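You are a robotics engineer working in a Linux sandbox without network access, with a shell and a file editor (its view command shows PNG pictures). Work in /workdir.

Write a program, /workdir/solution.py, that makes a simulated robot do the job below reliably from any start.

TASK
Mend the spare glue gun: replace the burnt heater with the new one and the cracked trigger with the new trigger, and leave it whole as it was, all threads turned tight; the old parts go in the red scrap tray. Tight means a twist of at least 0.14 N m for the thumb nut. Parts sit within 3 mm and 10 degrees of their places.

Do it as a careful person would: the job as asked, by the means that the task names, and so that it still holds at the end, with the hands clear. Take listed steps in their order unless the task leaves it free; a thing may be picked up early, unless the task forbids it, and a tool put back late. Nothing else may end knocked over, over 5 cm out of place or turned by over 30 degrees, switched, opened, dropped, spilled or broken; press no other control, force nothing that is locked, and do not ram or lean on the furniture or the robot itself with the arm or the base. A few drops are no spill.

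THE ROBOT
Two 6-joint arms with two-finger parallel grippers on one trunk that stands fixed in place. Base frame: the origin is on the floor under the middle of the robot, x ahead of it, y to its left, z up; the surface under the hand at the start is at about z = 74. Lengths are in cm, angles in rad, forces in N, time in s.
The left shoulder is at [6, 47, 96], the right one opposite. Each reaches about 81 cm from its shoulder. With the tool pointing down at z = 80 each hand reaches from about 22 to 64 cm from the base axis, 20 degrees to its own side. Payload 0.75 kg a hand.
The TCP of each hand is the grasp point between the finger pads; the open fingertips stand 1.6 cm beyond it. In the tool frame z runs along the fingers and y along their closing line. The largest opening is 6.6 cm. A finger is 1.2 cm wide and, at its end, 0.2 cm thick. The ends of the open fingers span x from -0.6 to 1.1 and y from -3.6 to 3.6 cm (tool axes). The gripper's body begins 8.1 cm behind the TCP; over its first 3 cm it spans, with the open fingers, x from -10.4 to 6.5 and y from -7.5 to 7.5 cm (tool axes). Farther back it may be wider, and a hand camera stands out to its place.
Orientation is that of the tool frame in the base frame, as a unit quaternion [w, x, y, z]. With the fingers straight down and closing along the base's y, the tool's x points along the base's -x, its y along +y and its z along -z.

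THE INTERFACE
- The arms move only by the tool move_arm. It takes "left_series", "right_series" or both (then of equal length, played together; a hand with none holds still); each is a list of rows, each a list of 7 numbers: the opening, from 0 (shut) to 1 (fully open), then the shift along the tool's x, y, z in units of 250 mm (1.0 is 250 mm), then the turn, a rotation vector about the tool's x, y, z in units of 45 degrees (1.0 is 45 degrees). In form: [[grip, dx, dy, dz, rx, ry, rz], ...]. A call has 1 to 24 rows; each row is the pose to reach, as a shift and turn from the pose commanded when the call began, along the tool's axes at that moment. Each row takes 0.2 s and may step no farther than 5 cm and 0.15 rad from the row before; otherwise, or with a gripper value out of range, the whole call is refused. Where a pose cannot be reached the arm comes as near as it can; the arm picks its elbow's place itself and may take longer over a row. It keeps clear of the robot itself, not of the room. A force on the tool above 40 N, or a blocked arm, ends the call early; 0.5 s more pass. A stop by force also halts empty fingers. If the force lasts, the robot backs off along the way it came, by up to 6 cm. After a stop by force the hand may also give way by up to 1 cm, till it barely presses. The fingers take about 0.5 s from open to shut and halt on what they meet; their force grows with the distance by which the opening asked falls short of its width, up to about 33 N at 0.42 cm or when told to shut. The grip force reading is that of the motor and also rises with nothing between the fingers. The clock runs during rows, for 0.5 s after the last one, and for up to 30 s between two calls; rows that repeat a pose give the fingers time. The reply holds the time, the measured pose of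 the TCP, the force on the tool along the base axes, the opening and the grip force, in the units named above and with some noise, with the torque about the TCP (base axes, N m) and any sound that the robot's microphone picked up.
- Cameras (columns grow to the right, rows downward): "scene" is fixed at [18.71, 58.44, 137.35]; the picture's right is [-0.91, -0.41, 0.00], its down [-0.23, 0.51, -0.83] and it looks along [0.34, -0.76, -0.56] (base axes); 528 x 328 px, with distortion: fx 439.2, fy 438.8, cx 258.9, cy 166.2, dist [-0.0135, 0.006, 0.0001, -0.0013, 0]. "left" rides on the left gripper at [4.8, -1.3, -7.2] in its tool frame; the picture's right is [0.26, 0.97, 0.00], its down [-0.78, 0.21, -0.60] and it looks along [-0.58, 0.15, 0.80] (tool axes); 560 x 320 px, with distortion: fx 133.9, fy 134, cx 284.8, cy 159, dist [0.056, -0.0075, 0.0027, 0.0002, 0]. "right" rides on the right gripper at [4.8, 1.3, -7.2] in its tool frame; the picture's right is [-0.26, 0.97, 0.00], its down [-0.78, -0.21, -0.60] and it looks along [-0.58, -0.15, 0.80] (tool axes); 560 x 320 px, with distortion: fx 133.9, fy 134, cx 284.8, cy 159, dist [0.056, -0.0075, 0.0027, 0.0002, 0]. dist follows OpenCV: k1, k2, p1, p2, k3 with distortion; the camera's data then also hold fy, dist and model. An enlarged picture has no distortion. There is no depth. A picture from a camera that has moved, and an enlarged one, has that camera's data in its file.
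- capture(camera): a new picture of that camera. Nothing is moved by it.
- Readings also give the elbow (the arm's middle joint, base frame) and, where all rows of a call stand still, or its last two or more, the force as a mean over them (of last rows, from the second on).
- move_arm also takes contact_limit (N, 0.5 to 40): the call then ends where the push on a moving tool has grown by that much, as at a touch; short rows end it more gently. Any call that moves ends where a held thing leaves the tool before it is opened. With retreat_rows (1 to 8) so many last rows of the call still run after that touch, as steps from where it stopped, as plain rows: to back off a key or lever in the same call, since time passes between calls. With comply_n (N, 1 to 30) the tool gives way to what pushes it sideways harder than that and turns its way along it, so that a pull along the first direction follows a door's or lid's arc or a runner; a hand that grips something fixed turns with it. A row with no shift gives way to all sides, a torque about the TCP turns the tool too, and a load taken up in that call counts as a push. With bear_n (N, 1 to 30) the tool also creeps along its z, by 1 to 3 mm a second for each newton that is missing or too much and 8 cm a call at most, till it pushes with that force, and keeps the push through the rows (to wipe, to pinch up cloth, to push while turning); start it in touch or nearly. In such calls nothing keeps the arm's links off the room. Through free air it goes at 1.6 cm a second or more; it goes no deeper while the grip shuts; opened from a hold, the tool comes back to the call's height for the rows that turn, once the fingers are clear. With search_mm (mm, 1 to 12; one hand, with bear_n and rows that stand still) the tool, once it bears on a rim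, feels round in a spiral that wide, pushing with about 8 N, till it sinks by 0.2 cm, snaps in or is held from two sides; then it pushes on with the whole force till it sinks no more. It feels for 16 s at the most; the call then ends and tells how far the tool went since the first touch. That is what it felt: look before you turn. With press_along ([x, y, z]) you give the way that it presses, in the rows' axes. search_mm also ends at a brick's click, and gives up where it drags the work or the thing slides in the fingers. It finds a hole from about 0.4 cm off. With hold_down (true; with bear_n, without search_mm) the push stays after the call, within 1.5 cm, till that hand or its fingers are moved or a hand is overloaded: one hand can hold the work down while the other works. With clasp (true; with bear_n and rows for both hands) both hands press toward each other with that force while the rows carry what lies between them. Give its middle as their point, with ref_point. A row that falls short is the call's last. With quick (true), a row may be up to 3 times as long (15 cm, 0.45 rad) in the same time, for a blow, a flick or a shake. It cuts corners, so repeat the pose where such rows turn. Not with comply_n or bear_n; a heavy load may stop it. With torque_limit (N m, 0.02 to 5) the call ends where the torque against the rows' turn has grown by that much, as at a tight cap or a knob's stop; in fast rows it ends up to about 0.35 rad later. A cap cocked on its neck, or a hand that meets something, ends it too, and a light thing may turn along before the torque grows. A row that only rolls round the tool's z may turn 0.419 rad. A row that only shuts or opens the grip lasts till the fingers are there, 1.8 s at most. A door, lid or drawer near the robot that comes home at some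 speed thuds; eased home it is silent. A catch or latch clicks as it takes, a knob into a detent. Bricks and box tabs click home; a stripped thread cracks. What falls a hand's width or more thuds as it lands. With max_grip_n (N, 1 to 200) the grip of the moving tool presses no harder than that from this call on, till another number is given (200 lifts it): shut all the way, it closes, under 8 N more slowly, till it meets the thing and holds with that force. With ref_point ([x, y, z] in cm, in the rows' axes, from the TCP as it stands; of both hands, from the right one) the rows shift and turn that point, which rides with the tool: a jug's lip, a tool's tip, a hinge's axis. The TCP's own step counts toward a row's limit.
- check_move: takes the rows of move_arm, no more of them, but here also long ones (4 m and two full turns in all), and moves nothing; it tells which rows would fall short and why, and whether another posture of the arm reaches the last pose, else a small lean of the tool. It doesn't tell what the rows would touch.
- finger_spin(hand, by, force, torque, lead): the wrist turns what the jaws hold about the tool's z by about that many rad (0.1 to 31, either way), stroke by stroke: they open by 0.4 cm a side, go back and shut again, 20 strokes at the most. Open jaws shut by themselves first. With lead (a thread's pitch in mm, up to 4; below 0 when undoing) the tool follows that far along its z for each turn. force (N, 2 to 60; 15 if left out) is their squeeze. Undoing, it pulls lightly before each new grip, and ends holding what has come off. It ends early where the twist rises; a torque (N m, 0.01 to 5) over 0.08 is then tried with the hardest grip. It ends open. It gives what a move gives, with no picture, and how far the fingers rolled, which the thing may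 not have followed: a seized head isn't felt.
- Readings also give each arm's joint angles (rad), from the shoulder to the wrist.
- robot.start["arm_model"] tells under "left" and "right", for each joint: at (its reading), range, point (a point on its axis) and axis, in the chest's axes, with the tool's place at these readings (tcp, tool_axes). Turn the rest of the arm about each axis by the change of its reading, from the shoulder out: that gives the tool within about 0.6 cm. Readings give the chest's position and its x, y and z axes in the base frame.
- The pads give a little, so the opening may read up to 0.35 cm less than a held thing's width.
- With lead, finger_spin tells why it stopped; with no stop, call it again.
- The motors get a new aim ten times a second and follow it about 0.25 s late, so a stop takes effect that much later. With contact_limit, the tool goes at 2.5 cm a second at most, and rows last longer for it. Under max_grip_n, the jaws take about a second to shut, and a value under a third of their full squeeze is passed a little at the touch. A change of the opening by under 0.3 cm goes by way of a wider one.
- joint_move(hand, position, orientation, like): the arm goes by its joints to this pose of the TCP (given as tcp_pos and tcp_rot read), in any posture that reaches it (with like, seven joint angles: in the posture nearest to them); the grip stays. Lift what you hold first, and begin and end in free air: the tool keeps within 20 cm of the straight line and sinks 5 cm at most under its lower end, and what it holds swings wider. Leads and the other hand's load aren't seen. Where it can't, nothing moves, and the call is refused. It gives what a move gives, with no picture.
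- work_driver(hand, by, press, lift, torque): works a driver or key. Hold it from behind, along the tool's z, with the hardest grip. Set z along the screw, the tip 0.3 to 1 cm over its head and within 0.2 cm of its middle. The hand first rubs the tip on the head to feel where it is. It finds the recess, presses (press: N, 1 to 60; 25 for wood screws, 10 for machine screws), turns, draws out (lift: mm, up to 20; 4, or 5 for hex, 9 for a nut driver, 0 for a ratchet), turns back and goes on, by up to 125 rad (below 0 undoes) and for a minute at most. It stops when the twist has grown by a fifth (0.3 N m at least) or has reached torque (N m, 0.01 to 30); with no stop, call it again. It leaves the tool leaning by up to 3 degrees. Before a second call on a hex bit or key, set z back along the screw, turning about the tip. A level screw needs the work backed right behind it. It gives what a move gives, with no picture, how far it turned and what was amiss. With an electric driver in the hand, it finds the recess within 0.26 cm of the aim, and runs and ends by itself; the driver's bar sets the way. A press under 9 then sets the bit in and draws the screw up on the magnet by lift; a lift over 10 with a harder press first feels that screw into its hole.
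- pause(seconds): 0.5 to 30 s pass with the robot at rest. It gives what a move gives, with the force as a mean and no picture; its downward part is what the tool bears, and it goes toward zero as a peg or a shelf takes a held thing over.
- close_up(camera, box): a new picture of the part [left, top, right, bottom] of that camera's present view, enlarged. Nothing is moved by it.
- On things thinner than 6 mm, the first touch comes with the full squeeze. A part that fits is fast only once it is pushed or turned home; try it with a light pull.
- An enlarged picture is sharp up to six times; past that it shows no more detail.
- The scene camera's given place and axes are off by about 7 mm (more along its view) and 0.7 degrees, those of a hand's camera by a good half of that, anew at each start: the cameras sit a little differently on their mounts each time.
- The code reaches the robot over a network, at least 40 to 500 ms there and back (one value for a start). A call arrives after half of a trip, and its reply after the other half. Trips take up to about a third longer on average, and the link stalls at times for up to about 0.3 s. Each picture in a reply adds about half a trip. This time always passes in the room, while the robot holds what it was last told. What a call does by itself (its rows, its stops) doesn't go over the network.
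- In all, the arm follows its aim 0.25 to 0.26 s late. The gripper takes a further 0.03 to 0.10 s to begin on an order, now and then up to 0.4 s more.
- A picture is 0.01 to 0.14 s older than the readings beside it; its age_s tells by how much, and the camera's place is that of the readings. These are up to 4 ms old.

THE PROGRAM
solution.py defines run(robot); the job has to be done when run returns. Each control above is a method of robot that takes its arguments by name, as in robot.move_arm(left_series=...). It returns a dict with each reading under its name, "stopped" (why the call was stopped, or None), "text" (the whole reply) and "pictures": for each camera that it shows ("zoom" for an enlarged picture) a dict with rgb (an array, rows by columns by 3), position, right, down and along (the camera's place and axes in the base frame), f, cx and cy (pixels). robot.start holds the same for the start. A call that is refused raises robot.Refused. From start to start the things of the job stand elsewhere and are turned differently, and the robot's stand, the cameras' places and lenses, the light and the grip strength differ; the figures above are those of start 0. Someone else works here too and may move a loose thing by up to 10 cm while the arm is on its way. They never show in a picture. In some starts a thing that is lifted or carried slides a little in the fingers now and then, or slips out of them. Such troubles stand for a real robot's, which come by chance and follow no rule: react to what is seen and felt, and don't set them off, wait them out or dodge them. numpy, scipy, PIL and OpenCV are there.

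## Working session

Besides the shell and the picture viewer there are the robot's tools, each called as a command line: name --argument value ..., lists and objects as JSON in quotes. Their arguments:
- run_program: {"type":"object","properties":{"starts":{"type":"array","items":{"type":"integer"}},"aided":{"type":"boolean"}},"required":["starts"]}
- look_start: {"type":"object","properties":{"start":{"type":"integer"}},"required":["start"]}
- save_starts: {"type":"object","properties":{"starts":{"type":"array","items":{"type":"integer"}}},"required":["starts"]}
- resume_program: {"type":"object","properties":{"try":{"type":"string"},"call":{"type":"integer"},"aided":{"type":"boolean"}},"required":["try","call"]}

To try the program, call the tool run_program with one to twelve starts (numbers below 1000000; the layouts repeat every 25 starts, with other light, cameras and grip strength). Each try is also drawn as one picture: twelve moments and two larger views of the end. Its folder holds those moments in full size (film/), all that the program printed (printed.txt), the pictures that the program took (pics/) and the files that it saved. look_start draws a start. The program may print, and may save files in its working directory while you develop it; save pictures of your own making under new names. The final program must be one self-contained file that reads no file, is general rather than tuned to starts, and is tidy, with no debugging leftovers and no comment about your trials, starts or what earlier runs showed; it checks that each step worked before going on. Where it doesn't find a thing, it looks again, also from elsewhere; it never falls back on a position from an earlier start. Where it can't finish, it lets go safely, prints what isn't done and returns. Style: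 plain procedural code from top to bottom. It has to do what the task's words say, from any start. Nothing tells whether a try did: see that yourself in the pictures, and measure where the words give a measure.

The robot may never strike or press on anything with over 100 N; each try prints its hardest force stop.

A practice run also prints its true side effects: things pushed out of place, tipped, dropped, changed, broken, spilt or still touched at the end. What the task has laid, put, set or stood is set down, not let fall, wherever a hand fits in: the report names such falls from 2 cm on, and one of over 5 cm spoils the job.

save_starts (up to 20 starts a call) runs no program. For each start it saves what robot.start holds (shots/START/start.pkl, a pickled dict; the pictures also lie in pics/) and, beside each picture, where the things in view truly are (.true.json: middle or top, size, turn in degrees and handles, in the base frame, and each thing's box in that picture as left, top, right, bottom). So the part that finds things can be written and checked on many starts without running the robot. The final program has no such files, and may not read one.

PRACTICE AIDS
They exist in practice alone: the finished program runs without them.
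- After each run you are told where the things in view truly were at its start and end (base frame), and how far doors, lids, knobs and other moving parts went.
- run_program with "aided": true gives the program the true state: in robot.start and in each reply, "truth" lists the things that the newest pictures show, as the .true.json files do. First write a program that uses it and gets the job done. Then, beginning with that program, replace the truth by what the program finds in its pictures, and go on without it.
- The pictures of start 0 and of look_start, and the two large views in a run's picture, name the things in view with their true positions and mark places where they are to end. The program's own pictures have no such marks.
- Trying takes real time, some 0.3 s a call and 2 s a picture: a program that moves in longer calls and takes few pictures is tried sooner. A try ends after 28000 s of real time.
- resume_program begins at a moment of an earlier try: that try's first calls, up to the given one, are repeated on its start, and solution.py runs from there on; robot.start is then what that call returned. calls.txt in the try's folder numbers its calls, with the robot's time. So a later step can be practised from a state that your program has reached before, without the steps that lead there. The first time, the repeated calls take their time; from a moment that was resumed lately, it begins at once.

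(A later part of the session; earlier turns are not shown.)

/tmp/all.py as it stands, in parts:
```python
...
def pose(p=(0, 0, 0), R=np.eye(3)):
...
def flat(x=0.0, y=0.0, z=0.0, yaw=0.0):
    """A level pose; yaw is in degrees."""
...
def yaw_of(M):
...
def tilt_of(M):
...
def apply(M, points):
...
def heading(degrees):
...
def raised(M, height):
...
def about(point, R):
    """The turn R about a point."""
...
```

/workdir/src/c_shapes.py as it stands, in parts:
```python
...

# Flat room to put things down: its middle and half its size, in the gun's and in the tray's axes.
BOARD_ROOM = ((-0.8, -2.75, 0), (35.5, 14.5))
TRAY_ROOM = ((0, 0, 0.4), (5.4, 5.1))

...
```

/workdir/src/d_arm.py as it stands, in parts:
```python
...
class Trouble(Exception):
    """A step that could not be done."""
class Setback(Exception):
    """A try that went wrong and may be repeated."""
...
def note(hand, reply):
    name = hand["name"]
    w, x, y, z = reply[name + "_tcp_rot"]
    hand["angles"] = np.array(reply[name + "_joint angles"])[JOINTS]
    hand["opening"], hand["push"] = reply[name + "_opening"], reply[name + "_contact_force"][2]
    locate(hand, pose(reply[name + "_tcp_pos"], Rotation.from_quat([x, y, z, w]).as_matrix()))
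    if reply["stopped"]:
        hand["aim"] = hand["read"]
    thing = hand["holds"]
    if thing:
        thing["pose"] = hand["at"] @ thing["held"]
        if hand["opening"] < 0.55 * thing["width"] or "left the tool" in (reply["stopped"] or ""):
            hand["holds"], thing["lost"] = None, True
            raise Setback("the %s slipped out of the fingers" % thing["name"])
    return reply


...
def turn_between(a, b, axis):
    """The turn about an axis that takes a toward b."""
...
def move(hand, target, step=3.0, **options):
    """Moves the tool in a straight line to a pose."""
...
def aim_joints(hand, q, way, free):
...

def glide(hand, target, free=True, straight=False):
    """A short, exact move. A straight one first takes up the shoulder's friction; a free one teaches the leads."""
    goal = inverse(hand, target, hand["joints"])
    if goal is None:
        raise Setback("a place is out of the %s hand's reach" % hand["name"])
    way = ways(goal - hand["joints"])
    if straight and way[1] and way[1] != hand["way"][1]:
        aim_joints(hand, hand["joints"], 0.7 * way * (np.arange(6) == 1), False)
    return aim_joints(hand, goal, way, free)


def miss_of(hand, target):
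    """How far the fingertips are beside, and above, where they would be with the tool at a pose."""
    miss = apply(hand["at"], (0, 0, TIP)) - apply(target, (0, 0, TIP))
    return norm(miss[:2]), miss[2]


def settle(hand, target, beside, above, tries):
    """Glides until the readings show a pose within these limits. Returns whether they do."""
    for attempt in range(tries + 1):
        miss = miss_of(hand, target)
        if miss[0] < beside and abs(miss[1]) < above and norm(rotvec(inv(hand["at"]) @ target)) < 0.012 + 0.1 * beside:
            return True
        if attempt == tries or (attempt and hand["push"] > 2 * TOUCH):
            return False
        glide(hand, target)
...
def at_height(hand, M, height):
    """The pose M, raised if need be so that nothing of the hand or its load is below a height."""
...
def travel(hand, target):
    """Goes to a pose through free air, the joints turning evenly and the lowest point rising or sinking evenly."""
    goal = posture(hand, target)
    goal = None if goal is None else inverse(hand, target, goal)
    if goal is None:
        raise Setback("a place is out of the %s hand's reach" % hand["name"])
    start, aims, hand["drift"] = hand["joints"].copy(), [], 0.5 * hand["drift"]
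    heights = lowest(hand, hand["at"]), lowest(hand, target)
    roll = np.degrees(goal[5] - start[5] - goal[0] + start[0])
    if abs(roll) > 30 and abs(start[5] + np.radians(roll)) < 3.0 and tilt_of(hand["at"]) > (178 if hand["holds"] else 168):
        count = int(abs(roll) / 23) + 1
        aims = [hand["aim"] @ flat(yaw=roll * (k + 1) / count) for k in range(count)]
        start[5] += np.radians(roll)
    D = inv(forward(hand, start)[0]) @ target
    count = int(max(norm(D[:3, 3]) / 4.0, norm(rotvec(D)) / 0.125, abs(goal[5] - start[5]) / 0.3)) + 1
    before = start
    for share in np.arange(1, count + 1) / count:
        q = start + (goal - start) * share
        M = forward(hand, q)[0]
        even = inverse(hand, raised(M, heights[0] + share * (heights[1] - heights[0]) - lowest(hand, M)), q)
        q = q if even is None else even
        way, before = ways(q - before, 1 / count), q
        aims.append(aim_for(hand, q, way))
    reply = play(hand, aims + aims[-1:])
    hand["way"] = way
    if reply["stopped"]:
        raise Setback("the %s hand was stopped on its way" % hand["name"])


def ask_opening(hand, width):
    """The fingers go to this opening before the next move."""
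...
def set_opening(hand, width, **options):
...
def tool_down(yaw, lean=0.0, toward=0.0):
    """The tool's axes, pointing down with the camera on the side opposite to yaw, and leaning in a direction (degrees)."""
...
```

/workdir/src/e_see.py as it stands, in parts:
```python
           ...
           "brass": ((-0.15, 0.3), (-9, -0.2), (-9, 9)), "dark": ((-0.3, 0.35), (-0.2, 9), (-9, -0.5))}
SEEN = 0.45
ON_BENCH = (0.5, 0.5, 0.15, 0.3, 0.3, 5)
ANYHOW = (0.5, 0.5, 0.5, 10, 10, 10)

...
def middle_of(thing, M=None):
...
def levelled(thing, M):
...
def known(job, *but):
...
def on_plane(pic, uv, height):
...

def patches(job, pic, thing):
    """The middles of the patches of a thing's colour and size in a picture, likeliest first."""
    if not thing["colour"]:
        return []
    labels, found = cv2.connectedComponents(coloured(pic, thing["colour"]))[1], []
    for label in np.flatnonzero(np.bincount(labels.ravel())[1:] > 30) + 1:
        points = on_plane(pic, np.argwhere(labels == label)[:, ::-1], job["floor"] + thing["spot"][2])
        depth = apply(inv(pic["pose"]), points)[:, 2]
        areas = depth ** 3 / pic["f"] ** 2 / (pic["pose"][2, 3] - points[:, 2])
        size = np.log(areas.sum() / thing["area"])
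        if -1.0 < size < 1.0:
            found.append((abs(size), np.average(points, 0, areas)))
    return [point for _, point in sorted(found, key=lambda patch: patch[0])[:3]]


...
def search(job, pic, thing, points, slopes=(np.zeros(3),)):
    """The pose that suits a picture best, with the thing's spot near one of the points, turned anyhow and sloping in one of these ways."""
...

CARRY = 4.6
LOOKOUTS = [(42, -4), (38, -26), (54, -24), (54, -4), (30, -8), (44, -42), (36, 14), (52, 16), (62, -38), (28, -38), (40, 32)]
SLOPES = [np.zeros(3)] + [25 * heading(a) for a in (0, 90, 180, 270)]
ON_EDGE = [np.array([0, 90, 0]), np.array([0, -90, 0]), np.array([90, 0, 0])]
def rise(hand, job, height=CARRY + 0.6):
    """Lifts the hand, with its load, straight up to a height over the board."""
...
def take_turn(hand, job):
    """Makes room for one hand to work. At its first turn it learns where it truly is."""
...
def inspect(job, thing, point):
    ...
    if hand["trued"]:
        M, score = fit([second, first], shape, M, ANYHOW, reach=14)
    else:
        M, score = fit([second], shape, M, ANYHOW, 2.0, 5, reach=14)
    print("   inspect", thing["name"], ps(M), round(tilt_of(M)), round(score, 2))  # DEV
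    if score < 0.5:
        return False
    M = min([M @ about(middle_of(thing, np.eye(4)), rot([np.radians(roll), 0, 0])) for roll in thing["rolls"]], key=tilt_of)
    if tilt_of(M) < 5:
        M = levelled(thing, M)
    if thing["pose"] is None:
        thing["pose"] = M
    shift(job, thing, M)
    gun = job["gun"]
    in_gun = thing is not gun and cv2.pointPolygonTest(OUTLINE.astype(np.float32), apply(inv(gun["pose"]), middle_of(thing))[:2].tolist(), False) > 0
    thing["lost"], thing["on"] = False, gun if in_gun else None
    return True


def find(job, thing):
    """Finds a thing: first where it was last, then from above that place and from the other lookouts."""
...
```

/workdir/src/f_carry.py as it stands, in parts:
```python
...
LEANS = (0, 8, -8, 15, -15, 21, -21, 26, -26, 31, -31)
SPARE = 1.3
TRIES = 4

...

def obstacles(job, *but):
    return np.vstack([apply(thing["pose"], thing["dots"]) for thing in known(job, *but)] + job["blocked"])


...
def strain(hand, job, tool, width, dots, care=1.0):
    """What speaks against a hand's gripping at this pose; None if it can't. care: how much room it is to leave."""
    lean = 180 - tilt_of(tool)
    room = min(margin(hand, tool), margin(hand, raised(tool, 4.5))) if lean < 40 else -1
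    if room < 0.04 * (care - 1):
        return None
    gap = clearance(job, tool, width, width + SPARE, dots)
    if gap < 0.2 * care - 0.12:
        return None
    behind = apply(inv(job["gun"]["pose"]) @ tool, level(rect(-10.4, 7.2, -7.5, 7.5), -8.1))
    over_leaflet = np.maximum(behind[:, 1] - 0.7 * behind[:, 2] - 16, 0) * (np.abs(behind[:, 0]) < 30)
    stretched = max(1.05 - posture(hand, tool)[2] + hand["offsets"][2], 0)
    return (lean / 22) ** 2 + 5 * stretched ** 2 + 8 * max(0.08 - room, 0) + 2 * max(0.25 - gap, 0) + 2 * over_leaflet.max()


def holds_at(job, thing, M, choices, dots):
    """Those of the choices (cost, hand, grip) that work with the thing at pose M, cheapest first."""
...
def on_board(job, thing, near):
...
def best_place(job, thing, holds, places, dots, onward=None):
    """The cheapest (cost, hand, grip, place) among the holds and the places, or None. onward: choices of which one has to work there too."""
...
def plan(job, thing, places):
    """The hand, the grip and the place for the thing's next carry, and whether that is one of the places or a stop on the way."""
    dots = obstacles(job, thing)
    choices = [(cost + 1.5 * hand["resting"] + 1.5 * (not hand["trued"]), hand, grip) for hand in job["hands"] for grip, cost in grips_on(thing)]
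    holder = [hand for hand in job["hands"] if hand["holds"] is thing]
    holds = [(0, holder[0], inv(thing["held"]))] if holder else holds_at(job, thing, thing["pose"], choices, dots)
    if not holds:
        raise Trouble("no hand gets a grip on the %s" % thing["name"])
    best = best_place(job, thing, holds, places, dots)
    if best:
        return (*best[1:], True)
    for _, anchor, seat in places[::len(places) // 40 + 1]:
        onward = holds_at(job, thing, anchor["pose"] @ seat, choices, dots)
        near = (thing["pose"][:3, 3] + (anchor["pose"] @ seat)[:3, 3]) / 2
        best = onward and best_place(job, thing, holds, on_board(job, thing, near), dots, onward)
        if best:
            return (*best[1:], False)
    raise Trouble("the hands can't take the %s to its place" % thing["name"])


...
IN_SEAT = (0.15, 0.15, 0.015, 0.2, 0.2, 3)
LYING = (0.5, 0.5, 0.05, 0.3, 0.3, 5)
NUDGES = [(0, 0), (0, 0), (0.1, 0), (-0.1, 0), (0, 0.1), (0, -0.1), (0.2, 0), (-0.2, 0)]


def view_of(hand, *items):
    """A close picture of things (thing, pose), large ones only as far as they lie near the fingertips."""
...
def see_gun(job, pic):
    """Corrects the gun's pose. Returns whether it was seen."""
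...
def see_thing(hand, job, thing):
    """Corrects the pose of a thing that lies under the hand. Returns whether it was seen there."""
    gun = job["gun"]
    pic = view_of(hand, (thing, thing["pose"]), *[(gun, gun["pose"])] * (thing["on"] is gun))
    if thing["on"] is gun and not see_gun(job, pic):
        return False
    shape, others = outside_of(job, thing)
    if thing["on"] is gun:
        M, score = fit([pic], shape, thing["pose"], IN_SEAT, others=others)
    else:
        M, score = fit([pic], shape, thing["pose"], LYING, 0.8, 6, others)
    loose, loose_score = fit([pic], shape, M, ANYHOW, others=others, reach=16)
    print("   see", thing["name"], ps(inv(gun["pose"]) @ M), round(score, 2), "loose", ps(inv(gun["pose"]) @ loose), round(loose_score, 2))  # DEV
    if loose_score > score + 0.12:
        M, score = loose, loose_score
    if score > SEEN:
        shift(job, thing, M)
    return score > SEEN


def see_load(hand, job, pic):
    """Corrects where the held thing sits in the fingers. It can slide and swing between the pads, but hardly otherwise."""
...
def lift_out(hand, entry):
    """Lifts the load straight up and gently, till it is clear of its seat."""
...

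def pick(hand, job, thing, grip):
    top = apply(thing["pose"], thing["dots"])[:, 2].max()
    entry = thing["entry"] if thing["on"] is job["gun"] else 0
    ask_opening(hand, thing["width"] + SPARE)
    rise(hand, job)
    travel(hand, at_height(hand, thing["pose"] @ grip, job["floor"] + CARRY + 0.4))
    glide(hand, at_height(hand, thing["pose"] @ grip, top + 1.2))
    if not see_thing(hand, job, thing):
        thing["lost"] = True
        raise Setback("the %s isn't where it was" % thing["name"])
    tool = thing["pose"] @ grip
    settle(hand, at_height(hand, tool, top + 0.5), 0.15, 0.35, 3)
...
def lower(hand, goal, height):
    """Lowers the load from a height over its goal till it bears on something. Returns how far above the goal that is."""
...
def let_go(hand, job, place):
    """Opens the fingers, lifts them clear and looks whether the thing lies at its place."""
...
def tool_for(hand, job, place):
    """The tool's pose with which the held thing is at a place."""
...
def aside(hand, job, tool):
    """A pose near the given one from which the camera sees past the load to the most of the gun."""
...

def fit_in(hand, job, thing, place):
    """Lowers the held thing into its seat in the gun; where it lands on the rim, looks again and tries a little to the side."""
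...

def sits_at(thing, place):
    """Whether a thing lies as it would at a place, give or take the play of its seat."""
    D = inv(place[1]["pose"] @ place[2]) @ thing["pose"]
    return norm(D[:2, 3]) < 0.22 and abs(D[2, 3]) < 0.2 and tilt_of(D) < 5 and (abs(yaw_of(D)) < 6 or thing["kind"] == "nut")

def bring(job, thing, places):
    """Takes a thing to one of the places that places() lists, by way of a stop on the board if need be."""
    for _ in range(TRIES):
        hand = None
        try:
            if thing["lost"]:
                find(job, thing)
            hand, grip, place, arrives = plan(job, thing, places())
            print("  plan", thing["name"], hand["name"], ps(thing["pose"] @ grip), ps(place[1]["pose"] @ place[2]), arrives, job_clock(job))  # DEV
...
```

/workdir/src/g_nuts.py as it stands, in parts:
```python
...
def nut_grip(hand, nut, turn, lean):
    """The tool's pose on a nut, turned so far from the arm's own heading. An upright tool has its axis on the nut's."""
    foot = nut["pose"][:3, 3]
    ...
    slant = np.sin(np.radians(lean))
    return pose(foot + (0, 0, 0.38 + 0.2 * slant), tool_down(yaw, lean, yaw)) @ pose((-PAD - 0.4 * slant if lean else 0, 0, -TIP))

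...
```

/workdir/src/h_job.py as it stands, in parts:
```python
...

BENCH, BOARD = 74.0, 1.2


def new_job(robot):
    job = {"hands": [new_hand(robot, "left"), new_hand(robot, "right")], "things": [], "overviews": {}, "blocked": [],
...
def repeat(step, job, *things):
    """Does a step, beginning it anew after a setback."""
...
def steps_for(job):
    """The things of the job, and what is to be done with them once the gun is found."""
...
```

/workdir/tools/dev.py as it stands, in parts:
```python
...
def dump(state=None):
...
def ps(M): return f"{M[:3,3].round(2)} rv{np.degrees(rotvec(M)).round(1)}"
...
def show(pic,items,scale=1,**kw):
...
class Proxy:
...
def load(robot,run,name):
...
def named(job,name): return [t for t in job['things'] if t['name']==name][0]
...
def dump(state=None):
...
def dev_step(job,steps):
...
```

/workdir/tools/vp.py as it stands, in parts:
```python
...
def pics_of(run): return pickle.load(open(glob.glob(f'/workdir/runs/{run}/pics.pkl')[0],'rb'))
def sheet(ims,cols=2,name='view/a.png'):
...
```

View /workdir/view/a.png

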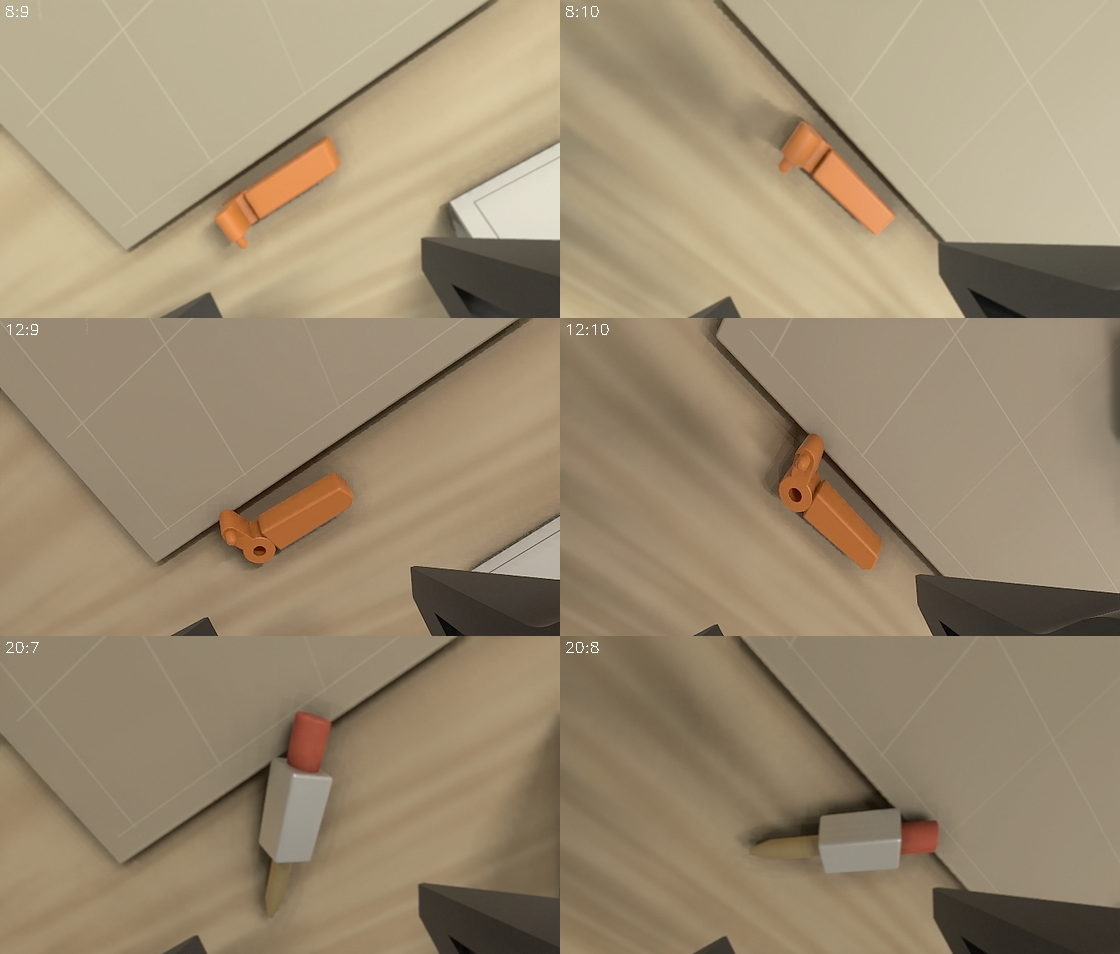

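```bash
cd /workdir && python3 - <<'E'
import re
def sub(f,a,b,n=1):
    s=open(f).read(); assert s.count(a)>=1,(f,a); assert n==0 or s.count(a)==n,(f,a,s.count(a)); open(f,'w').write(s.replace(a,b))
d='src/d_arm.py'
sub(d,'''        aims = [hand["aim"] @ flat(yaw=roll * (k + 1) / count) for k in range(count)]''',
'''        sense = np.sign(hand["axes"][5] @ hand["home"][:3, 2])
        aims = [hand["aim"] @ flat(yaw=sense * roll * (k + 1) / count) for k in range(count)]''')
sub(d,'''    if reply["stopped"]:
        raise Setback("the %s hand was stopped on its way" % hand["name"])
''','''    if reply["stopped"]:
        raise Setback("the %s hand was stopped on its way" % hand["name"])
    check_arrival(hand, target, 3.5)
''')
sub(d,'''def glide(hand, target, free=True, straight=False):''','''def miss_of(hand, target):
    """How far the fingertips are beside, and above, where they would be with the tool at a pose."""
    miss = apply(hand["at"], (0, 0, TIP)) - apply(target, (0, 0, TIP))
    return norm(miss[:2]), miss[2]


def check_arrival(hand, target, limit):
    """Where the hand has stayed far beside its goal, stops it from pushing on."""
    if miss_of(hand, target)[0] > limit:
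        aim_joints(hand, hand["joints"], np.zeros(6), False)
        raise Setback("the %s hand didn't get where it was sent" % hand["name"])


def glide(hand, target, free=True, straight=False):''')
sub(d,'''    return aim_joints(hand, goal, way, free)


def miss_of(hand, target):
    """How far the fingertips are beside, and above, where they would be with the tool at a pose."""
    miss = apply(hand["at"], (0, 0, TIP)) - apply(target, (0, 0, TIP))
    return norm(miss[:2]), miss[2]
''','''    reply = aim_joints(hand, goal, way, free)
    check_arrival(hand, target, 1.8)
    return reply
''')
e='src/e_see.py'
sub(e,'CARRY = 4.6','CARRY = 4.8')
sub(e,'''def patches(job, pic, thing):''','''def over(thing, point, spare=0.0):
    """Whether a point lies over the gun's body or its cover."""
    return cv2.pointPolygonTest(OUTLINE.astype(np.float32), apply(inv(thing["pose"]), point)[:2].tolist(), True) > -spare


def patches(job, pic, thing):''')
sub(e,'''        points = on_plane(pic, np.argwhere(labels == label)[:, ::-1], job["floor"] + thing["spot"][2])
''','''        uv = np.argwhere(labels == label)[:, ::-1]
        points = on_plane(pic, uv, job["floor"] + thing["spot"][2])
        for cover in known(job, thing):
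            if cover["kind"] == "cover" and thing["area"] < 50:
                on_top = on_plane(pic, uv, cover["pose"][2, 3] + 1.6 + thing["spot"][2])
                points = on_top if over(cover, on_top.mean(0)) else points
''')
sub(e,'''    if tilt_of(M) < 5:
        M = levelled(thing, M)''','''    if tilt_of(M) < ASKEW:
        M = levelled(thing, M)''')
sub(e,'''    gun = job["gun"]
    in_gun = thing is not gun and cv2.pointPolygonTest(OUTLINE.astype(np.float32), apply(inv(gun["pose"]), middle_of(thing))[:2].tolist(), False) > 0
    thing["lost"], thing["on"] = False, gun if in_gun else None
''','''    gun = job["gun"]
    thing["lost"], thing["on"] = False, gun if thing is not gun and over(gun, middle_of(thing)) else None
''')
sub(e,'SEEN = 0.45\n','SEEN = 0.45\nASKEW = 9\n')
sub(e,'ON_BENCH = (0.5, 0.5, 0.15, 0.3, 0.3, 5)\n','')
f='src/f_carry.py'
sub(f,'''    if thing["on"] is gun:
        M, score = fit([pic], shape, thing["pose"], IN_SEAT, others=others)
    else:
        M, score = fit([pic], shape, thing["pose"], LYING, 0.8, 6, others)
    loose, loose_score = fit([pic], shape, M, ANYHOW, others=others, reach=16)
    print("   see", thing["name"], ps(inv(gun["pose"]) @ M), round(score, 2), "loose", ps(inv(gun["pose"]) @ loose), round(loose_score, 2))  # DEV
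    if loose_score > score + 0.12:
        M, score = loose, loose_score
''','''    if thing["on"] is gun:
        M, score = fit([pic], shape, thing["pose"], IN_SEAT, others=others)
    else:
        M, score = fit([pic], shape, thing["pose"], LYING, 0.8, 6, others)
    level_pose, level_score = fit([pic], shape, M, AT_ANY_HEIGHT, others=others, reach=16)
    loose, loose_score = fit([pic], shape, M, ANYHOW, others=others, reach=16)
    print("   see", thing["name"], ps(inv(gun["pose"]) @ M), round(score, 2), "level", (inv(M) @ level_pose)[:3, 3].round(2), round(level_score, 2), "loose", ps(inv(M) @ loose), round(loose_score, 2))  # DEV
    if level_score > score + 0.08:
        M, score = level_pose, level_score
    if loose_score > score + 0.12 and (tilt_of(inv(M) @ loose) > 7 or score < SEEN or tilt_of(M) > ASKEW):
        M, score = loose, loose_score
''')
sub(f,'LYING = (0.5, 0.5, 0.05, 0.3, 0.3, 5)\n','LYING = (0.5, 0.5, 0.05, 0.3, 0.3, 5)\nAT_ANY_HEIGHT = (0.5, 0.5, 0.4, 0.3, 0.3, 5)\n')
sub(f,'''    return norm(D[:2, 3]) < 0.22 and abs(D[2, 3]) < 0.2 and tilt_of(D) < 5 and (abs(yaw_of(D)) < 6 or thing["kind"] == "nut")''',
'''    off = middle_of(thing, D) - middle_of(thing, np.eye(4))
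    return norm(off[:2]) < 0.3 and off[2] < 0.3 and tilt_of(D) < 7 and (abs(yaw_of(D)) < 7 or thing["kind"] == "nut")''')
sub(f,'''def pick(hand, job, thing, grip):''','''def pick(hand, job, thing, grip, spare=SPARE):''')
sub(f,'''    ask_opening(hand, thing["width"] + SPARE)
    rise(hand, job)
    travel(hand, at_height(hand, thing["pose"] @ grip''','''    ask_opening(hand, thing["width"] + spare)
    rise(hand, job)
    travel(hand, at_height(hand, thing["pose"] @ grip''')
s=open(f).read()
a=s.index('def fit_in('); b=s.index('def sits_at(')
s=s[:a]+'''def look_at_seat(hand, job, with_gun=True):
    """Corrects where the load sits in the fingers and where the gun lies under it."""
    gun, thing = job["gun"], hand["holds"]
    pic = view_of(hand, (thing, thing["pose"]), (gun, gun["pose"]))
    see_load(hand, job, pic)
    if with_gun and not see_gun(job, pic):
        raise Setback("the gun doesn't show under the %s" % thing["name"])


def fit_in(hand, job, thing, place):
    """Lowers the held thing into its seat in the gun; where it lands on the rim, looks again and tries a little to the side.

    A shallow seat is told from its rim by a touch beside it."""
    entry, hides_gun, nudges, heights = thing["entry"], thing["kind"] == "cover", list(NUDGES), []
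    above = at_height(hand, raised(tool_for(hand, job, place), entry + 0.6), job["floor"] + CARRY + 0.8 * hides_gun)
    if hides_gun:
        rise(hand, job, CARRY + 0.8)
    travel(hand, aside(hand, job, above) if hides_gun else above)
    look_at_seat(hand, job)
    if hides_gun:
        move(hand, at_height(hand, tool_for(hand, job, place), job["floor"] + CARRY + 0.8), 1.5)
    glide(hand, at_height(hand, raised(tool_for(hand, job, place), entry + 0.6), job["floor"] + CARRY - 0.2))
    while nudges:
        settle(hand, raised(tool_for(hand, job, place), entry + 0.5), 0.15, 0.25, 2)
        look_at_seat(hand, job, not hides_gun)
        goal = tool_for(hand, job, place)
        goal = pose(goal[:3, :2] @ nudges.pop(0) * (1, 1, 0)) @ goal
        settle(hand, raised(goal, entry + 0.25), 0.05, 0.2, 6)
        height = lower(hand, goal, entry + 0.25)
        if height < min(0.3, max([entry - 0.5] + [earlier - 0.22 for earlier in heights])):
            return let_go(hand, job, place)
        if height < 0.3 and not heights:
            nudges.insert(0, (0, 0.35))
        heights.append(height)
        lift_out(hand, goal[2, 3] + entry - hand["at"][2, 3])
    raise Setback("the %s doesn't go into its seat" % thing["name"])


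def rough_grips(thing):
    """For a thing that lies askew: grips across it with the pads upright, the width between them,
    and the pose over level ground in which to let it go so that it comes to lie flat."""
    M = thing["pose"]
    lengthwise = heading(min(thing["headings"], key=lambda yaw: abs(M[2, :3] @ heading(yaw))))
    along = M[:3, :3] @ lengthwise
    frame = flat(*apply(M, thing["grip"])[:2], 0, np.degrees(np.arctan2(along[1], along[0])))
    _, y, z = min((points[np.abs(points[:, 0]) < 0.7].T for points in [apply(inv(frame) @ M, thing["dots"])]), key=len)
    flanks = min(z[y < y.min() + 0.15].max(), z[y > y.max() - 0.15].max())
    tips = np.array([0, (y.min() + y.max()) / 2, np.clip(flanks - 0.6, z.min() + 0.35, (z.min() + z.max()) / 2 + 0.1)])
    grips = [inv(M) @ frame @ pose(tips + (0, 0, 0.4 * abs(np.sin(np.radians(lean)))), tool_down(yaw, lean, 0)) @ pose((-PAD, 0, -TIP))
             for yaw in (0, 180) for lean in LEANS]
    roll = np.degrees(turn_between(np.cross(along, frame[:3, 1]), M[:3, 2], along))
    leaning = about(middle_of(thing, np.eye(4)), rot(lengthwise * np.radians(roll - TOPPLE * np.sign(roll) * (abs(roll) > 50))))
    return grips, np.ptp(y), raised(leaning, -apply(leaning, thing["dots"])[:, 2].min())


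def lay_flat(job, thing):
    """Takes up a thing that lies askew and lets it down on the board; one that stood on edge is tipped past its balance."""
    grips, thing["width"], leaning = rough_grips(thing)
    dots, places = obstacles(job, thing), [(cost, anchor, seat @ leaning) for cost, anchor, seat in on_board(job, thing, thing["pose"][:3, 3])]
    holds = holds_at(job, thing, thing["pose"], [(cost_of(hand), hand, grip) for hand in job["hands"] for grip in grips], dots)
    best = holds and best_place(job, thing, holds, places, dots)
    try:
        if not best:
            raise Trouble("no hand gets a grip on the %s as it lies" % thing["name"])
        _, hand, grip, (_, anchor, seat) = best
        print("  lay flat", thing["name"], hand["name"], thing["width"], ps(thing["pose"] @ grip), ps(anchor["pose"] @ seat @ grip))  # DEV
        take_turn(hand, job)
        pick(hand, job, thing, grip, NARROW)
        goal = anchor["pose"] @ seat @ inv(thing["held"])
        travel(hand, at_height(hand, goal, job["floor"] + CARRY))
        glide(hand, raised(goal, 1.8), straight=True)
        lower(hand, goal, 1.8)
        glide(hand, raised(hand["at"], 0.1), free=False)
        hand["holds"], thing["lost"] = None, True
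        set_opening(hand, hand["opening"] + NARROW + 0.1)
        move(hand, hand["at"] @ pose((0, 0, -3)), 1.0)
    finally:
        thing["width"] = KINDS[thing["kind"]]["width"]


'''+s[b:]
s=s.replace('''    _, y, z = min((points[np.abs(points[:, 0]) < 0.7].T for points in [apply(inv(frame) @ M, thing["dots"])]), key=len)
''','''    points = apply(inv(frame) @ M, thing["dots"])
    _, y, z = points[np.abs(points[:, 0]) < 0.7].T
''')
open(f,'w').write(s)
sub(f,'SPARE = 1.3\n','# By how much the fingers open wider than a thing, as a rule and where it lies askew; the tilt that tips a thing off its edge.\nSPARE, NARROW = 1.3, 0.6\nTOPPLE = 45\n')
sub(f,'if lean < 40 else -1','if lean < 52 else -1')
sub(f,'''    choices = [(cost + 1.5 * hand["resting"] + 1.5 * (not hand["trued"]), hand, grip) for''','''    choices = [(cost + cost_of(hand), hand, grip) for''')
sub(f,'''def obstacles(job''','''def cost_of(hand):
    return 1.5 * hand["resting"] + 1.5 * (not hand["trued"])


def obstacles(job''')
sub(f,'''    for _ in range(TRIES):
        hand = None
        try:
            if thing["lost"]:
                find(job, thing)
''','''    for _ in range(2 * TRIES):
        hand = None
        try:
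            if thing["lost"]:
                find(job, thing)
            if tilt_of(thing["pose"]) > 2 * ASKEW - 3 and not any(hand["holds"] is thing for hand in job["hands"]):
                lay_flat(job, thing)
                continue
''')
sub('src/g_nuts.py','pose((-PAD - 0.4 * slant if lean else 0, 0, -TIP))','pose((-PAD - 0.4 * slant if lean else -0.12, 0, -TIP))')
sub('src/g_nuts.py','An upright tool has its axis on the nut\'s.','An upright tool has its axis close to the nut\'s.')
E
grep -n "ASKEW" src/*.py
```

```text
src/e_see.py:7:ASKEW = 9
src/e_see.py:244:    if tilt_of(M) < ASKEW:
src/f_carry.py:162:    if loose_score > score + 0.12 and (tilt_of(inv(M) @ loose) > 7 or score < SEEN or tilt_of(M) > ASKEW):
src/f_carry.py:396:            if tilt_of(thing["pose"]) > 2 * ASKEW - 3 and not any(hand["holds"] is thing for hand in job["hands"]):
```

```bash
cd /workdir && sed -i 's/^ASKEW = 9$/# Tilts (degrees): up to the first a thing is taken to lie level; past the second it is laid flat before use.\nLEVEL, ASKEW = 9, 15/; s/if tilt_of(M) < ASKEW:/if tilt_of(M) < LEVEL:/' src/e_see.py && sed -i 's/tilt_of(M) > ASKEW):/tilt_of(M) > LEVEL):/; s/> 2 \* ASKEW - 3 and/> ASKEW and/' src/f_carry.py && cat >> tools/dev.py <<'E'
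def test_flat(robot):
    robot=Proxy(robot,0)
    try:
        job=new_job(robot); repeat(find,job,job['gun']); steps=steps_for(job)
        for k in range(3): repeat(steps[0][1],job,*steps[0][2:]); steps.pop(0); dev_step(job,steps)
        for t in job['things']:
            if t['name'].startswith('new') and tilt_of(t['pose'])>ASKEW:
                lay_flat(job,t); find(job,t); print('after',ps(t['pose']),tilt_of(t['pose']))
                if tilt_of(t['pose'])>ASKEW: lay_flat(job,t); find(job,t); print('after',ps(t['pose']),tilt_of(t['pose']))
    except (Trouble,Setback) as e: print('TROUBLE',e)
    finally: dump()
E
cat > solution.py <<'E'
exec(open('/workdir/tools/dev.py').read())
run=test_flat
E
cat > tools/t_flat.py <<'E'
exec(open('/workdir/tools/dev.py').read())
job=pickle.load(open(glob.glob('/workdir/runs/028_start1/ck_12.pkl')[0],'rb')); job.pop('steps')
def tryit(name,M):
    t=named(job,name); t['pose']=raised(M,74-apply(M,t['dots'])[:,2].min()); t0=time.time()
    grips,w,leaning=rough_grips(t); t['width']=w
    print(name,'tilt',tilt_of(M).round(),'w',w,'tool',ps(t['pose']@grips[0]),'tips',apply(t['pose']@grips[0],(PAD,0,TIP)),'leaning',ps(leaning),'toolrel',ps(leaning@grips[0]),180-tilt_of(leaning@grips[0]),apply(leaning@grips[0],(PAD,0,TIP)))
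    dots,places=obstacles(job,t),[(c,a,s@leaning) for c,a,s in on_board(job,t,t['pose'][:3,3])]
    holds=holds_at(job,t,t['pose'],[(cost_of(h),h,g) for h in job['hands'] for g in grips],dots)
    best=holds and best_place(job,t,holds,places,dots)
    print(len(holds),best and (best[0],best[1]['name'],ps(t['pose']@best[2]),ps(best[3][1]['pose']@best[3][2]@best[2])),time.time()-t0)
tryit('new trigger',flat(58.3,-32,0,0)@pose(R=rot([0,-np.pi/2,0])))
tryit('new trigger',flat(58.3,-32,0,-172)@pose(R=rot([0,-0.49,0])))
tryit('new heater',flat(59.4,-32,0,138)@pose(R=rot([0,-0.52,0])))
tryit('upper nut',flat(49.4,-32,0,138)@pose(R=rot([0,-np.pi/2,0])))
tryit('link',flat(49.4,-32,0,138)@pose(R=rot([np.pi/2,0,0])))
E
python3 tools/t_flat.py
```

```text
new trigger tilt 90.0 w 1.23 tool [ 57.68 -34.64  76.79] rv[-127.3 -127.3   -0. ] tips [ 57.685 -34.3    75.187] leaning [ 0.93 -0.15  0.61] rv[ -7.  -44.4   0. ] toolrel [ 1.45 -2.63  2.38] rv[-106.6  -97.2   47.4] 45.70113375549539 [ 0.319 -2.367  1.225]
22 (np.float64(5.188776126602813), 'right', '[ 57.68 -33.96  76.79] rv[ 127.3 -127.3   -0. ]', '[ 49.91 -33.75  77.51] rv[  -8.3 -161.5  -67.8]') 5.695972919464111
new trigger tilt 28.0 w 1.8556317215208784 tool [ 58.49 -29.32  76.11] rv[ 127.3 -127.2    0. ] tips [ 58.495 -29.659  74.512] leaning [ 0.55 -0.09  0.4 ] rv[ -4.3 -27.4   0. ] toolrel [-0.04 -2.58  2.14] rv[134.7 115.1  -5. ] 4.222056076418085 [-0.01  -2.366  0.524]
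19 (np.float64(1.4928616436226476), 'right', '[ 58.49 -29.54  76.2 ] rv[-123.2  123.1    8.6]', '[ 51.15 -32.79  77.42] rv[131.  110.7 -14. ]') 0.5912268161773682
new heater tilt 30.0 w 1.944 tool [ 59.64 -32.22  78.64] rv[-168.    64.5    0. ] tips [ 59.897 -32.447  77.045] leaning [ 0.    0.   -0.04] rv[0. 0. 0.] toolrel [ 0.96 -0.    2.3 ] rv[  -0.  -150.2    0. ] 29.7938053468028 [-0.13  -0.     1.077]
16 (np.float64(2.11654194567255), 'right', '[ 59.81 -32.37  78.73] rv[-165.    63.3   11.5]', '[ 51.59 -32.67  77.69] rv[-116.  -114.8  -22.3]') 2.7754263877868652
upper nut tilt 90.0 w 1.1400000000000001 tool [ 49.6  -32.63  76.48] rv[164.4  73.2  -0. ] tips [ 49.824 -32.381  74.878] leaning [ 0.4  -0.    0.53] rv[ -0. -45.   0.] toolrel [1.06 0.34 1.99] rv[ 100.8 -100.8  -41.8] 45.0 [-0.069  0.     0.861]
22 (np.float64(4.256685536404524), 'right', '[ 49.6  -32.63  76.48] rv[164.4  73.2  -0. ]', '[ 49.92 -33.76  77.2 ] rv[  0.9 166.1  68.8]') 11.777044534683228
link tilt 90.0 w 0.7000000000000002 tool [ 49.38 -31.51  76.07] rv[168.  -64.5  -0. ] tips [ 49.634 -31.74   74.466] leaning [0.   0.25 0.46] rv[45.  0.  0.] toolrel [0.34 1.   1.71] rv[   0.  -166.3   68.9] 45.0 [-0.    -0.129  0.574]
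0 [] 0.3693079948425293
```

run_program --starts '[8,12,20]'

```text
start 8: the program ran to its end; ended at 116 s after 72 calls; force stops 0; side effects: none; picture: runs/029_start8/film.png
truly, at the start (base frame, cm): new heater middle [37.1, -14.4, 76.2], turned 45.0 degrees; new trigger middle [58.3, -28.0, 75.5], turned -91.0 degrees; glue gun cover middle [43.2, -0.7, 77.3], turned -90.0 degrees; thumb nut middle [49.4, -1.5, 78.7], turned -90.0 degrees; thumb nut middle [38.8, -6.2, 78.7], turned -90.0 degrees; burnt heater middle [48.2, 4.4, 76.5], turned -90.0 degrees; cracked trigger middle [43.2, -1.6, 76.4], turned -90.0 degrees; red scrap tray top [33.5, -28.5, 75.6], turned 90.0 degrees; beige project board middle [40.5, 0.0, 75.0], turned -90.0 degrees; red scrap tray middle [33.5, -28.5, 76.4], turned -90.0 degrees; glue gun body middle [43.2, -0.8, 77.1], turned -90.0 degrees; glue gun leaflet middle [72.4, 0.6, 87.3], turned -89.0 degrees
truly, at the end (base frame, cm): new heater middle [37.1, -14.4, 76.2], turned 45.0 degrees; new trigger middle [58.3, -28.0, 75.5], turned -91.0 degrees; glue gun cover middle [43.2, -0.7, 77.3], turned -90.0 degrees; thumb nut middle [49.4, -1.5, 78.7], turned -90.0 degrees; thumb nut middle [38.8, -6.2, 78.7], turned -90.0 degrees; burnt heater middle [48.2, 4.4, 76.5], turned -90.0 degrees; cracked trigger middle [43.2, -1.6, 76.4], turned -90.0 degrees; red scrap tray top [33.5, -28.5, 75.6], turned 90.0 degrees; red scrap tray middle [33.5, -28.5, 76.4], turned -90.0 degrees; beige project board middle [40.5, 0.0, 75.0], turned -90.0 degrees; glue gun body middle [43.2, -0.8, 77.1], turned -90.0 degrees
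   inspect glue gun [42.39 -1.72 74.71] rv[ -2.    1.  -89.9] 2 0.81
   trued [44.21 -1.31 75.21] rv[ -0.   -0.  -91.3] 0.026 6
   inspect scrap tray [ 34.05 -28.71  75.14] rv[ 0.9 -0.8 88.5] 1 0.75
## checkpoint 14 at call 26, t=37.9
   next: find new heater 
   inspect new heater [ 38.68 -14.07  75.23] rv[-0.3  0.7 43.8] 1 0.82
## checkpoint 13 at call 36, t=49.9
   next: find new trigger 
   inspect new trigger [ 57.9  -30.51  76.45] rv[114.4   5.6 130. ] 83 0.48
   trued [42.4  -1.34 75.1 ] rv[ -0.   -0.  -90.5] 0.029 6
   inspect new trigger [ 57.8  -30.44  76.75] rv[112.9   6.8 129.3] 82 0.47
TROUBLE the new trigger isn't to be seen

start 12: the program ran to its end; ended at 88 s after 63 calls; force stops 0; side effects: none; picture: runs/029_start12/film.png
truly, at the start (base frame, cm): new heater middle [46.3, -21.3, 76.2], turned -109.0 degrees; new trigger middle [57.9, -29.2, 75.6], turned -172.0 degrees; glue gun cover middle [43.2, -0.7, 77.3], turned -90.0 degrees; thumb nut middle [49.4, -1.5, 78.7], turned -90.0 degrees; thumb nut middle [38.8, -6.2, 78.7], turned -90.0 degrees; cracked trigger middle [43.2, -1.6, 76.4], turned -90.0 degrees; red scrap tray top [32.8, -24.1, 75.6], turned 80.0 degrees; beige project board middle [40.5, 0.0, 75.0], turned -90.0 degrees; red scrap tray middle [32.8, -24.1, 76.4], turned -100.0 degrees; glue gun body middle [43.2, -0.8, 77.1], turned -90.0 degrees; glue gun leaflet middle [72.1, 0.2, 87.3], turned -81.0 degrees
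truly, at the end (base frame, cm): new heater middle [46.3, -21.3, 76.2], turned -109.0 degrees; new trigger middle [53.0, -31.8, 76.2], turned 1.0 degrees; glue gun cover middle [43.3, -0.7, 77.3], turned -90.0 degrees; thumb nut middle [49.4, -1.5, 78.7], turned -90.0 degrees; thumb nut middle [38.8, -6.2, 78.7], turned -90.0 degrees; burnt heater middle [48.2, 4.4, 76.5], turned -90.0 degrees; cracked trigger middle [43.2, -1.6, 76.4], turned -90.0 degrees; red scrap tray top [32.8, -24.1, 75.6], turned 80.0 degrees; red scrap tray middle [32.8, -24.1, 76.4], turned -100.0 degrees; glue gun body middle [43.3, -0.7, 77.1], turned -90.0 degrees; glue gun leaflet middle [72.1, 0.2, 87.3], turned -81.0 degrees; beige project board middle [40.5, 0.0, 75.0], turned -90.0 degrees; blue club t-shirt middle [92.0, -41.2, 77.7]
   inspect glue gun [43.2  -0.67 74.9 ] rv[ -0.9   0.6 -91.5] 1 0.86
   trued [43.19 -0.81 75.23] rv[ -0.   -0.  -90.1] 0.032 6
   inspect scrap tray [ 32.61 -24.09  75.15] rv[ 0.6 -0.1 79.6] 1 0.85
## checkpoint 14 at call 26, t=38.5
   next: find new heater 
   inspect new heater [ 45.76 -22.36  75.16] rv[  -0.5    0.8 -109.1] 1 0.87
## checkpoint 13 at call 30, t=44.0
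   next: find new trigger 
   inspect new trigger [ 57.98 -31.5   74.22] rv[ -40.2    2.1 -168.2] 27 0.84
## checkpoint 12 at call 36, t=55.4
   next: take off upper nut 
  lay flat new trigger right 1.8503279656583294 [ 58.23 -29.07  76.03] rv[-121.5  124.7    8.5] [ 51.89 -32.17  77.47] rv[132.3 112.7 -10.5]
   see new trigger [30.58 14.87 -1.01] rv[-22.  -19.8 -81.1] 0.75 level [0. 0. 0.] 0.75 loose [0.01 0.   0.  ] rv[-0.  -0.3 -0. ] 0.76
   gripped new trigger 1.55 [ 0.02 -0.02 -0.05] [ 0.13 -0.08 -0.09] [ 0.28  0.93  1.11  0.15  1.07 -1.33]
   lower [-0.04  0.    0.02] ([-0.04, 0.01, 1.38], 1.2) ([0.04, 0.07, 1.02], 0.0) ([0.06, 0.09, 0.73], 1.1) ([-0.05, -0.0, 0.19], 1.3) ([0.04, 0.03, -0.21], 1.0) ([0.08, 0.04, -0.44], 2.6) ([0.13, 0.06, -0.52], 12.4)
   inspect new trigger [ 52.42 -29.51  75.21] rv[-0.1 -1.4  1. ] 1 0.8
after [ 52.39 -29.51  75.23] rv[0. 0. 1.] 0.0

start 20: the program ran to its end; ended at 117 s after 61 calls; force stops 0; side effects: none; picture: runs/029_start20/film.png
truly, at the start (base frame, cm): new heater middle [59.4, -29.0, 75.4], turned 138.0 degrees; new trigger middle [48.2, -13.7, 76.2], turned -55.0 degrees; glue gun cover middle [43.2, -0.7, 77.3], turned -90.0 degrees; thumb nut middle [49.4, -1.5, 78.7], turned -90.0 degrees; thumb nut middle [38.8, -6.2, 78.7], turned -90.0 degrees; cracked trigger middle [43.2, -1.6, 76.4], turned -90.0 degrees; red scrap tray top [33.5, -28.5, 75.6], turned 90.0 degrees; red scrap tray middle [33.5, -28.5, 76.4], turned -90.0 degrees; beige project board middle [40.5, 0.0, 75.0], turned -90.0 degrees; glue gun body middle [43.2, -0.8, 77.1], turned -90.0 degrees
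truly, at the end (base frame, cm): new heater middle [52.5, -28.1, 76.2], turned -89.0 degrees; new trigger middle [48.2, -13.7, 76.2], turned -55.0 degrees; glue gun cover middle [43.3, -0.7, 77.3], turned -90.0 degrees; thumb nut middle [49.4, -1.5, 78.7], turned -90.0 degrees; thumb nut middle [38.8, -6.2, 78.7], turned -90.0 degrees; burnt heater middle [48.2, 4.4, 76.5], turned -90.0 degrees; cracked trigger middle [43.2, -1.6, 76.4], turned -90.0 degrees; red scrap tray top [33.5, -28.5, 75.6], turned 90.0 degrees; red scrap tray middle [33.5, -28.5, 76.4], turned -90.0 degrees; glue gun body middle [43.3, -0.7, 77.1], turned -90.0 degrees; beige project board middle [40.5, 0.0, 75.0], turned -90.0 degrees; glue gun leaflet middle [71.6, 4.4, 87.3], turned -93.0 degrees; blue club t-shirt middle [92.0, -41.2, 77.7]
   inspect glue gun [42.52 -0.37 75.33] rv[ -0.4  -0.3 -92.4] 0 0.77
   trued [42.63 -0.63 75.16] rv[ -0.   -0.  -90.2] 0.028 6
   inspect scrap tray [ 32.83 -28.24  75.11] rv[ 1.2 -0.2 89.7] 1 0.67
## checkpoint 14 at call 26, t=51.4
   next: find new heater 
   inspect new heater [ 57.67 -28.13  74.74] rv[ 21.3  29.6 135.7] 28 0.85
## checkpoint 13 at call 32, t=66.6
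   next: find new trigger 
   inspect new trigger [ 49.19 -11.76  75.28] rv[ -0.7   1.1 -55.4] 1 0.78
## checkpoint 12 at call 36, t=74.2
   next: take off upper nut 
  lay flat new heater right 2.6185923879855553 [ 58.7  -28.45  76.24] rv[ -60.1 -154.5   -7.9] [ 51.8  -28.22  77.18] rv[ 123.1 -123.4    8.4]
   see new heater [27.51 15.3  -0.29] rv[   5.6  -35.  -127.2] 0.73 level [0.02 0.02 0.04] 0.75 loose [0.02 0.02 0.04] rv[ 0.1 -0.6  0.3] 0.76
   gripped new heater 2.5 [ 0.09  0.   -0.02] [ 0.17  0.04 -0.1 ] [0.26 1.14 0.69 0.22 1.45 0.96]
   lower [-0.07 -0.04  0.05] ([-0.03, -0.03, 1.37], 0.3) ([0.06, 0.01, 1.08], 0.6) ([0.02, -0.03, 0.53], 1.0) ([-0.03, -0.07, 0.21], 0.5) ([0.1, 0.02, -0.15], 4.0) ([0.11, 0.03, -0.16], 7.2)
   inspect new heater [ 52.16 -28.91  75.29] rv[  2.6  -3.4 -89.8] 4 0.63
after [ 52.09 -28.9   75.28] rv[  0.   -0.  -89.9] 1.4787793334710982e-06
```

```bash
cd /workdir && python3 - <<'E'
def sub(f,a,b,n=1):
    s=open(f).read(); assert s.count(a)==n,(f,a,s.count(a)); open(f,'w').write(s.replace(a,b))
e='src/e_see.py'
sub(e,'''        uv = np.argwhere(labels == label)[:, ::-1]
        points = on_plane(pic, uv, job["floor"] + thing["spot"][2])
        for cover in known(job, thing):
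            if cover["kind"] == "cover" and thing["area"] < 50:
                on_top = on_plane(pic, uv, cover["pose"][2, 3] + 1.6 + thing["spot"][2])
                points = on_top if over(cover, on_top.mean(0)) else points
''','''        points = on_ground(job, pic, np.argwhere(labels == label)[:, ::-1], thing)
''')
sub(e,'''def patches(job, pic, thing):''','''def on_ground(job, pic, uv, thing):
    """Where pixels that show a thing lie, be it on the cover, on the board or on the bench beside the board."""
    for cover in known(job, thing):
        if cover["kind"] == "cover" and thing["area"] < 50:
            points = on_plane(pic, uv, cover["pose"][2, 3] + 1.6 + thing["spot"][2])
            if over(cover, points.mean(0)):
                return points
    points = on_plane(pic, uv, job["floor"] + thing["spot"][2])
    if job["gun"]["lost"] or (np.abs(apply(inv(job["gun"]["pose"]), points.mean(0)) - BOARD_MIDDLE)[:2] < BOARD_HALF).all():
        return points
    return on_plane(pic, uv, job["floor"] - BOARD + thing["spot"][2])


def patches(job, pic, thing):''')
sub('src/c_shapes.py','''# Flat room to put things down: its middle and half its size, in the gun's and in the tray's axes.
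BOARD_ROOM = ((-0.8, -2.75, 0), (35.5, 14.5))
''','''# The bench's height and the board's, and the board's middle and half its size in the gun's axes.
BENCH, BOARD = 74.0, 1.2
BOARD_MIDDLE, BOARD_HALF = np.array([-0.8, -2.75, 0]), np.array([37.0, 16.0])

# Flat room to put things down: its middle and half its size, in the gun's and in the tray's axes.
BOARD_ROOM = (BOARD_MIDDLE, BOARD_HALF - 1.5)
''')
sub('src/h_job.py','BENCH, BOARD = 74.0, 1.2\n\n\n','')
E
python3 tools/vp.py 029_start8 | tail -22
cat > tools/t_edge.py <<'E'
import sys; sys.argv=['x']; __name__='m'
exec(open('/workdir/tools/vp.py').read())
job=pickle.load(open(glob.glob('/workdir/runs/029_start8/ck_13.pkl')[0],'rb')); job.pop('steps')
P=pics_of('029_start8'); t=named(job,'new trigger'); ims=[]
for k,p in enumerate(P):
    if p['tool'][2,3]<86 and p['tool'][0,3]>54 and p['hand']=='right':
        pts=patches(job,p,t); t0=time.time()
        M,s=search(job,p,t,pts); M2,s2=search(job,p,t,pts,SLOPES+ON_EDGE)
        print(k,pts,ps(M),s,'|',ps(M2),tilt_of(M2),s2,time.time()-t0); ims.append(show(p,[(t['shape'],M2)],1))
sheet(ims)
E
python3 tools/t_edge.py
```

```text
13 right [ 55.8 -23.3  94.1] 6.59 301
14 right [52.7 -4.7 93.8] 6.59 301
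15 right [31.1 -6.3 94.1] 6.59 300
16 right [ 42.3 -11.1  84.6] 6.59 310
17 right [ 39.5 -13.4  85. ] 6.59 321
18 right [ 60.4 -28.2  84.7] 6.59 320
19 right [ 60.9 -27.3  84.7] 6.59 334
20 right [ 46.  -41.7  94.3] 6.59 303
21 right [33.7  9.7 93.9] 6.59 327
22 left [40.2  3.4 90.1] 6.6 482
23 left [40.2  3.4 90.1] 6.6 648
24 left [40.3  3.7 89.7] 6.6 329
25 left [42.8  0.4 86.5] 6.6 274
26 left [42.8  0.4 86.2] 6.6 309
27 left [40.4  3.6 90.2] 6.6 302
28 left [40.3  3.6 84.9] 6.6 523
29 left [53.7 15.2 94.4] 6.6 314
30 right [ 64.  -37.7  94. ] 6.59 322
31 right [ 61.  -28.   84.6] 6.59 316
32 right [ 60.6 -27.4  84.1] 6.59 322
33 right [ 30.1 -37.5  94.3] 6.59 308
34 left [41.8 31.1 94. ] 6.6 295
18 [array([ 58.857, -28.874,  75.115])] [ 58.96 -30.74  74.18] rv[   1.4    1.2 -171.1] 0.44483612153450786 | [ 57.9  -30.6   75.54] rv[123.1  -2.5 127.9] 87.81236574439106 0.6560358985007524 3.9997477531433105
19 [array([ 58.87 , -28.688,  75.115])] [ 59.   -30.74  74.71] rv[   6.8    1.  -170.6] 0.497133223751996 | [ 57.95 -30.74  75.91] rv[120.7  -2.1 132.2] 84.82027629105002 0.6651245948626581 5.9039671421051025
31 [array([ 58.826, -28.869,  75.115])] [ 58.85 -30.78  74.32] rv[   2.5    1.  -172.2] 0.4450851450205656 | [ 57.88 -30.6   75.57] rv[123.   -1.6 127.5] 87.91451288276207 0.6241398772114676 4.032537937164307
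32 [array([ 58.834, -28.699,  75.115])] [ 59.06 -30.71  74.  ] rv[   7.6   -0.1 -170.5] 0.44671710326743347 | [ 57.89 -30.77  76.06] rv[119.5  -1.1 132.1] 84.27352127509343 0.6353731952321883 5.64225697517395
```

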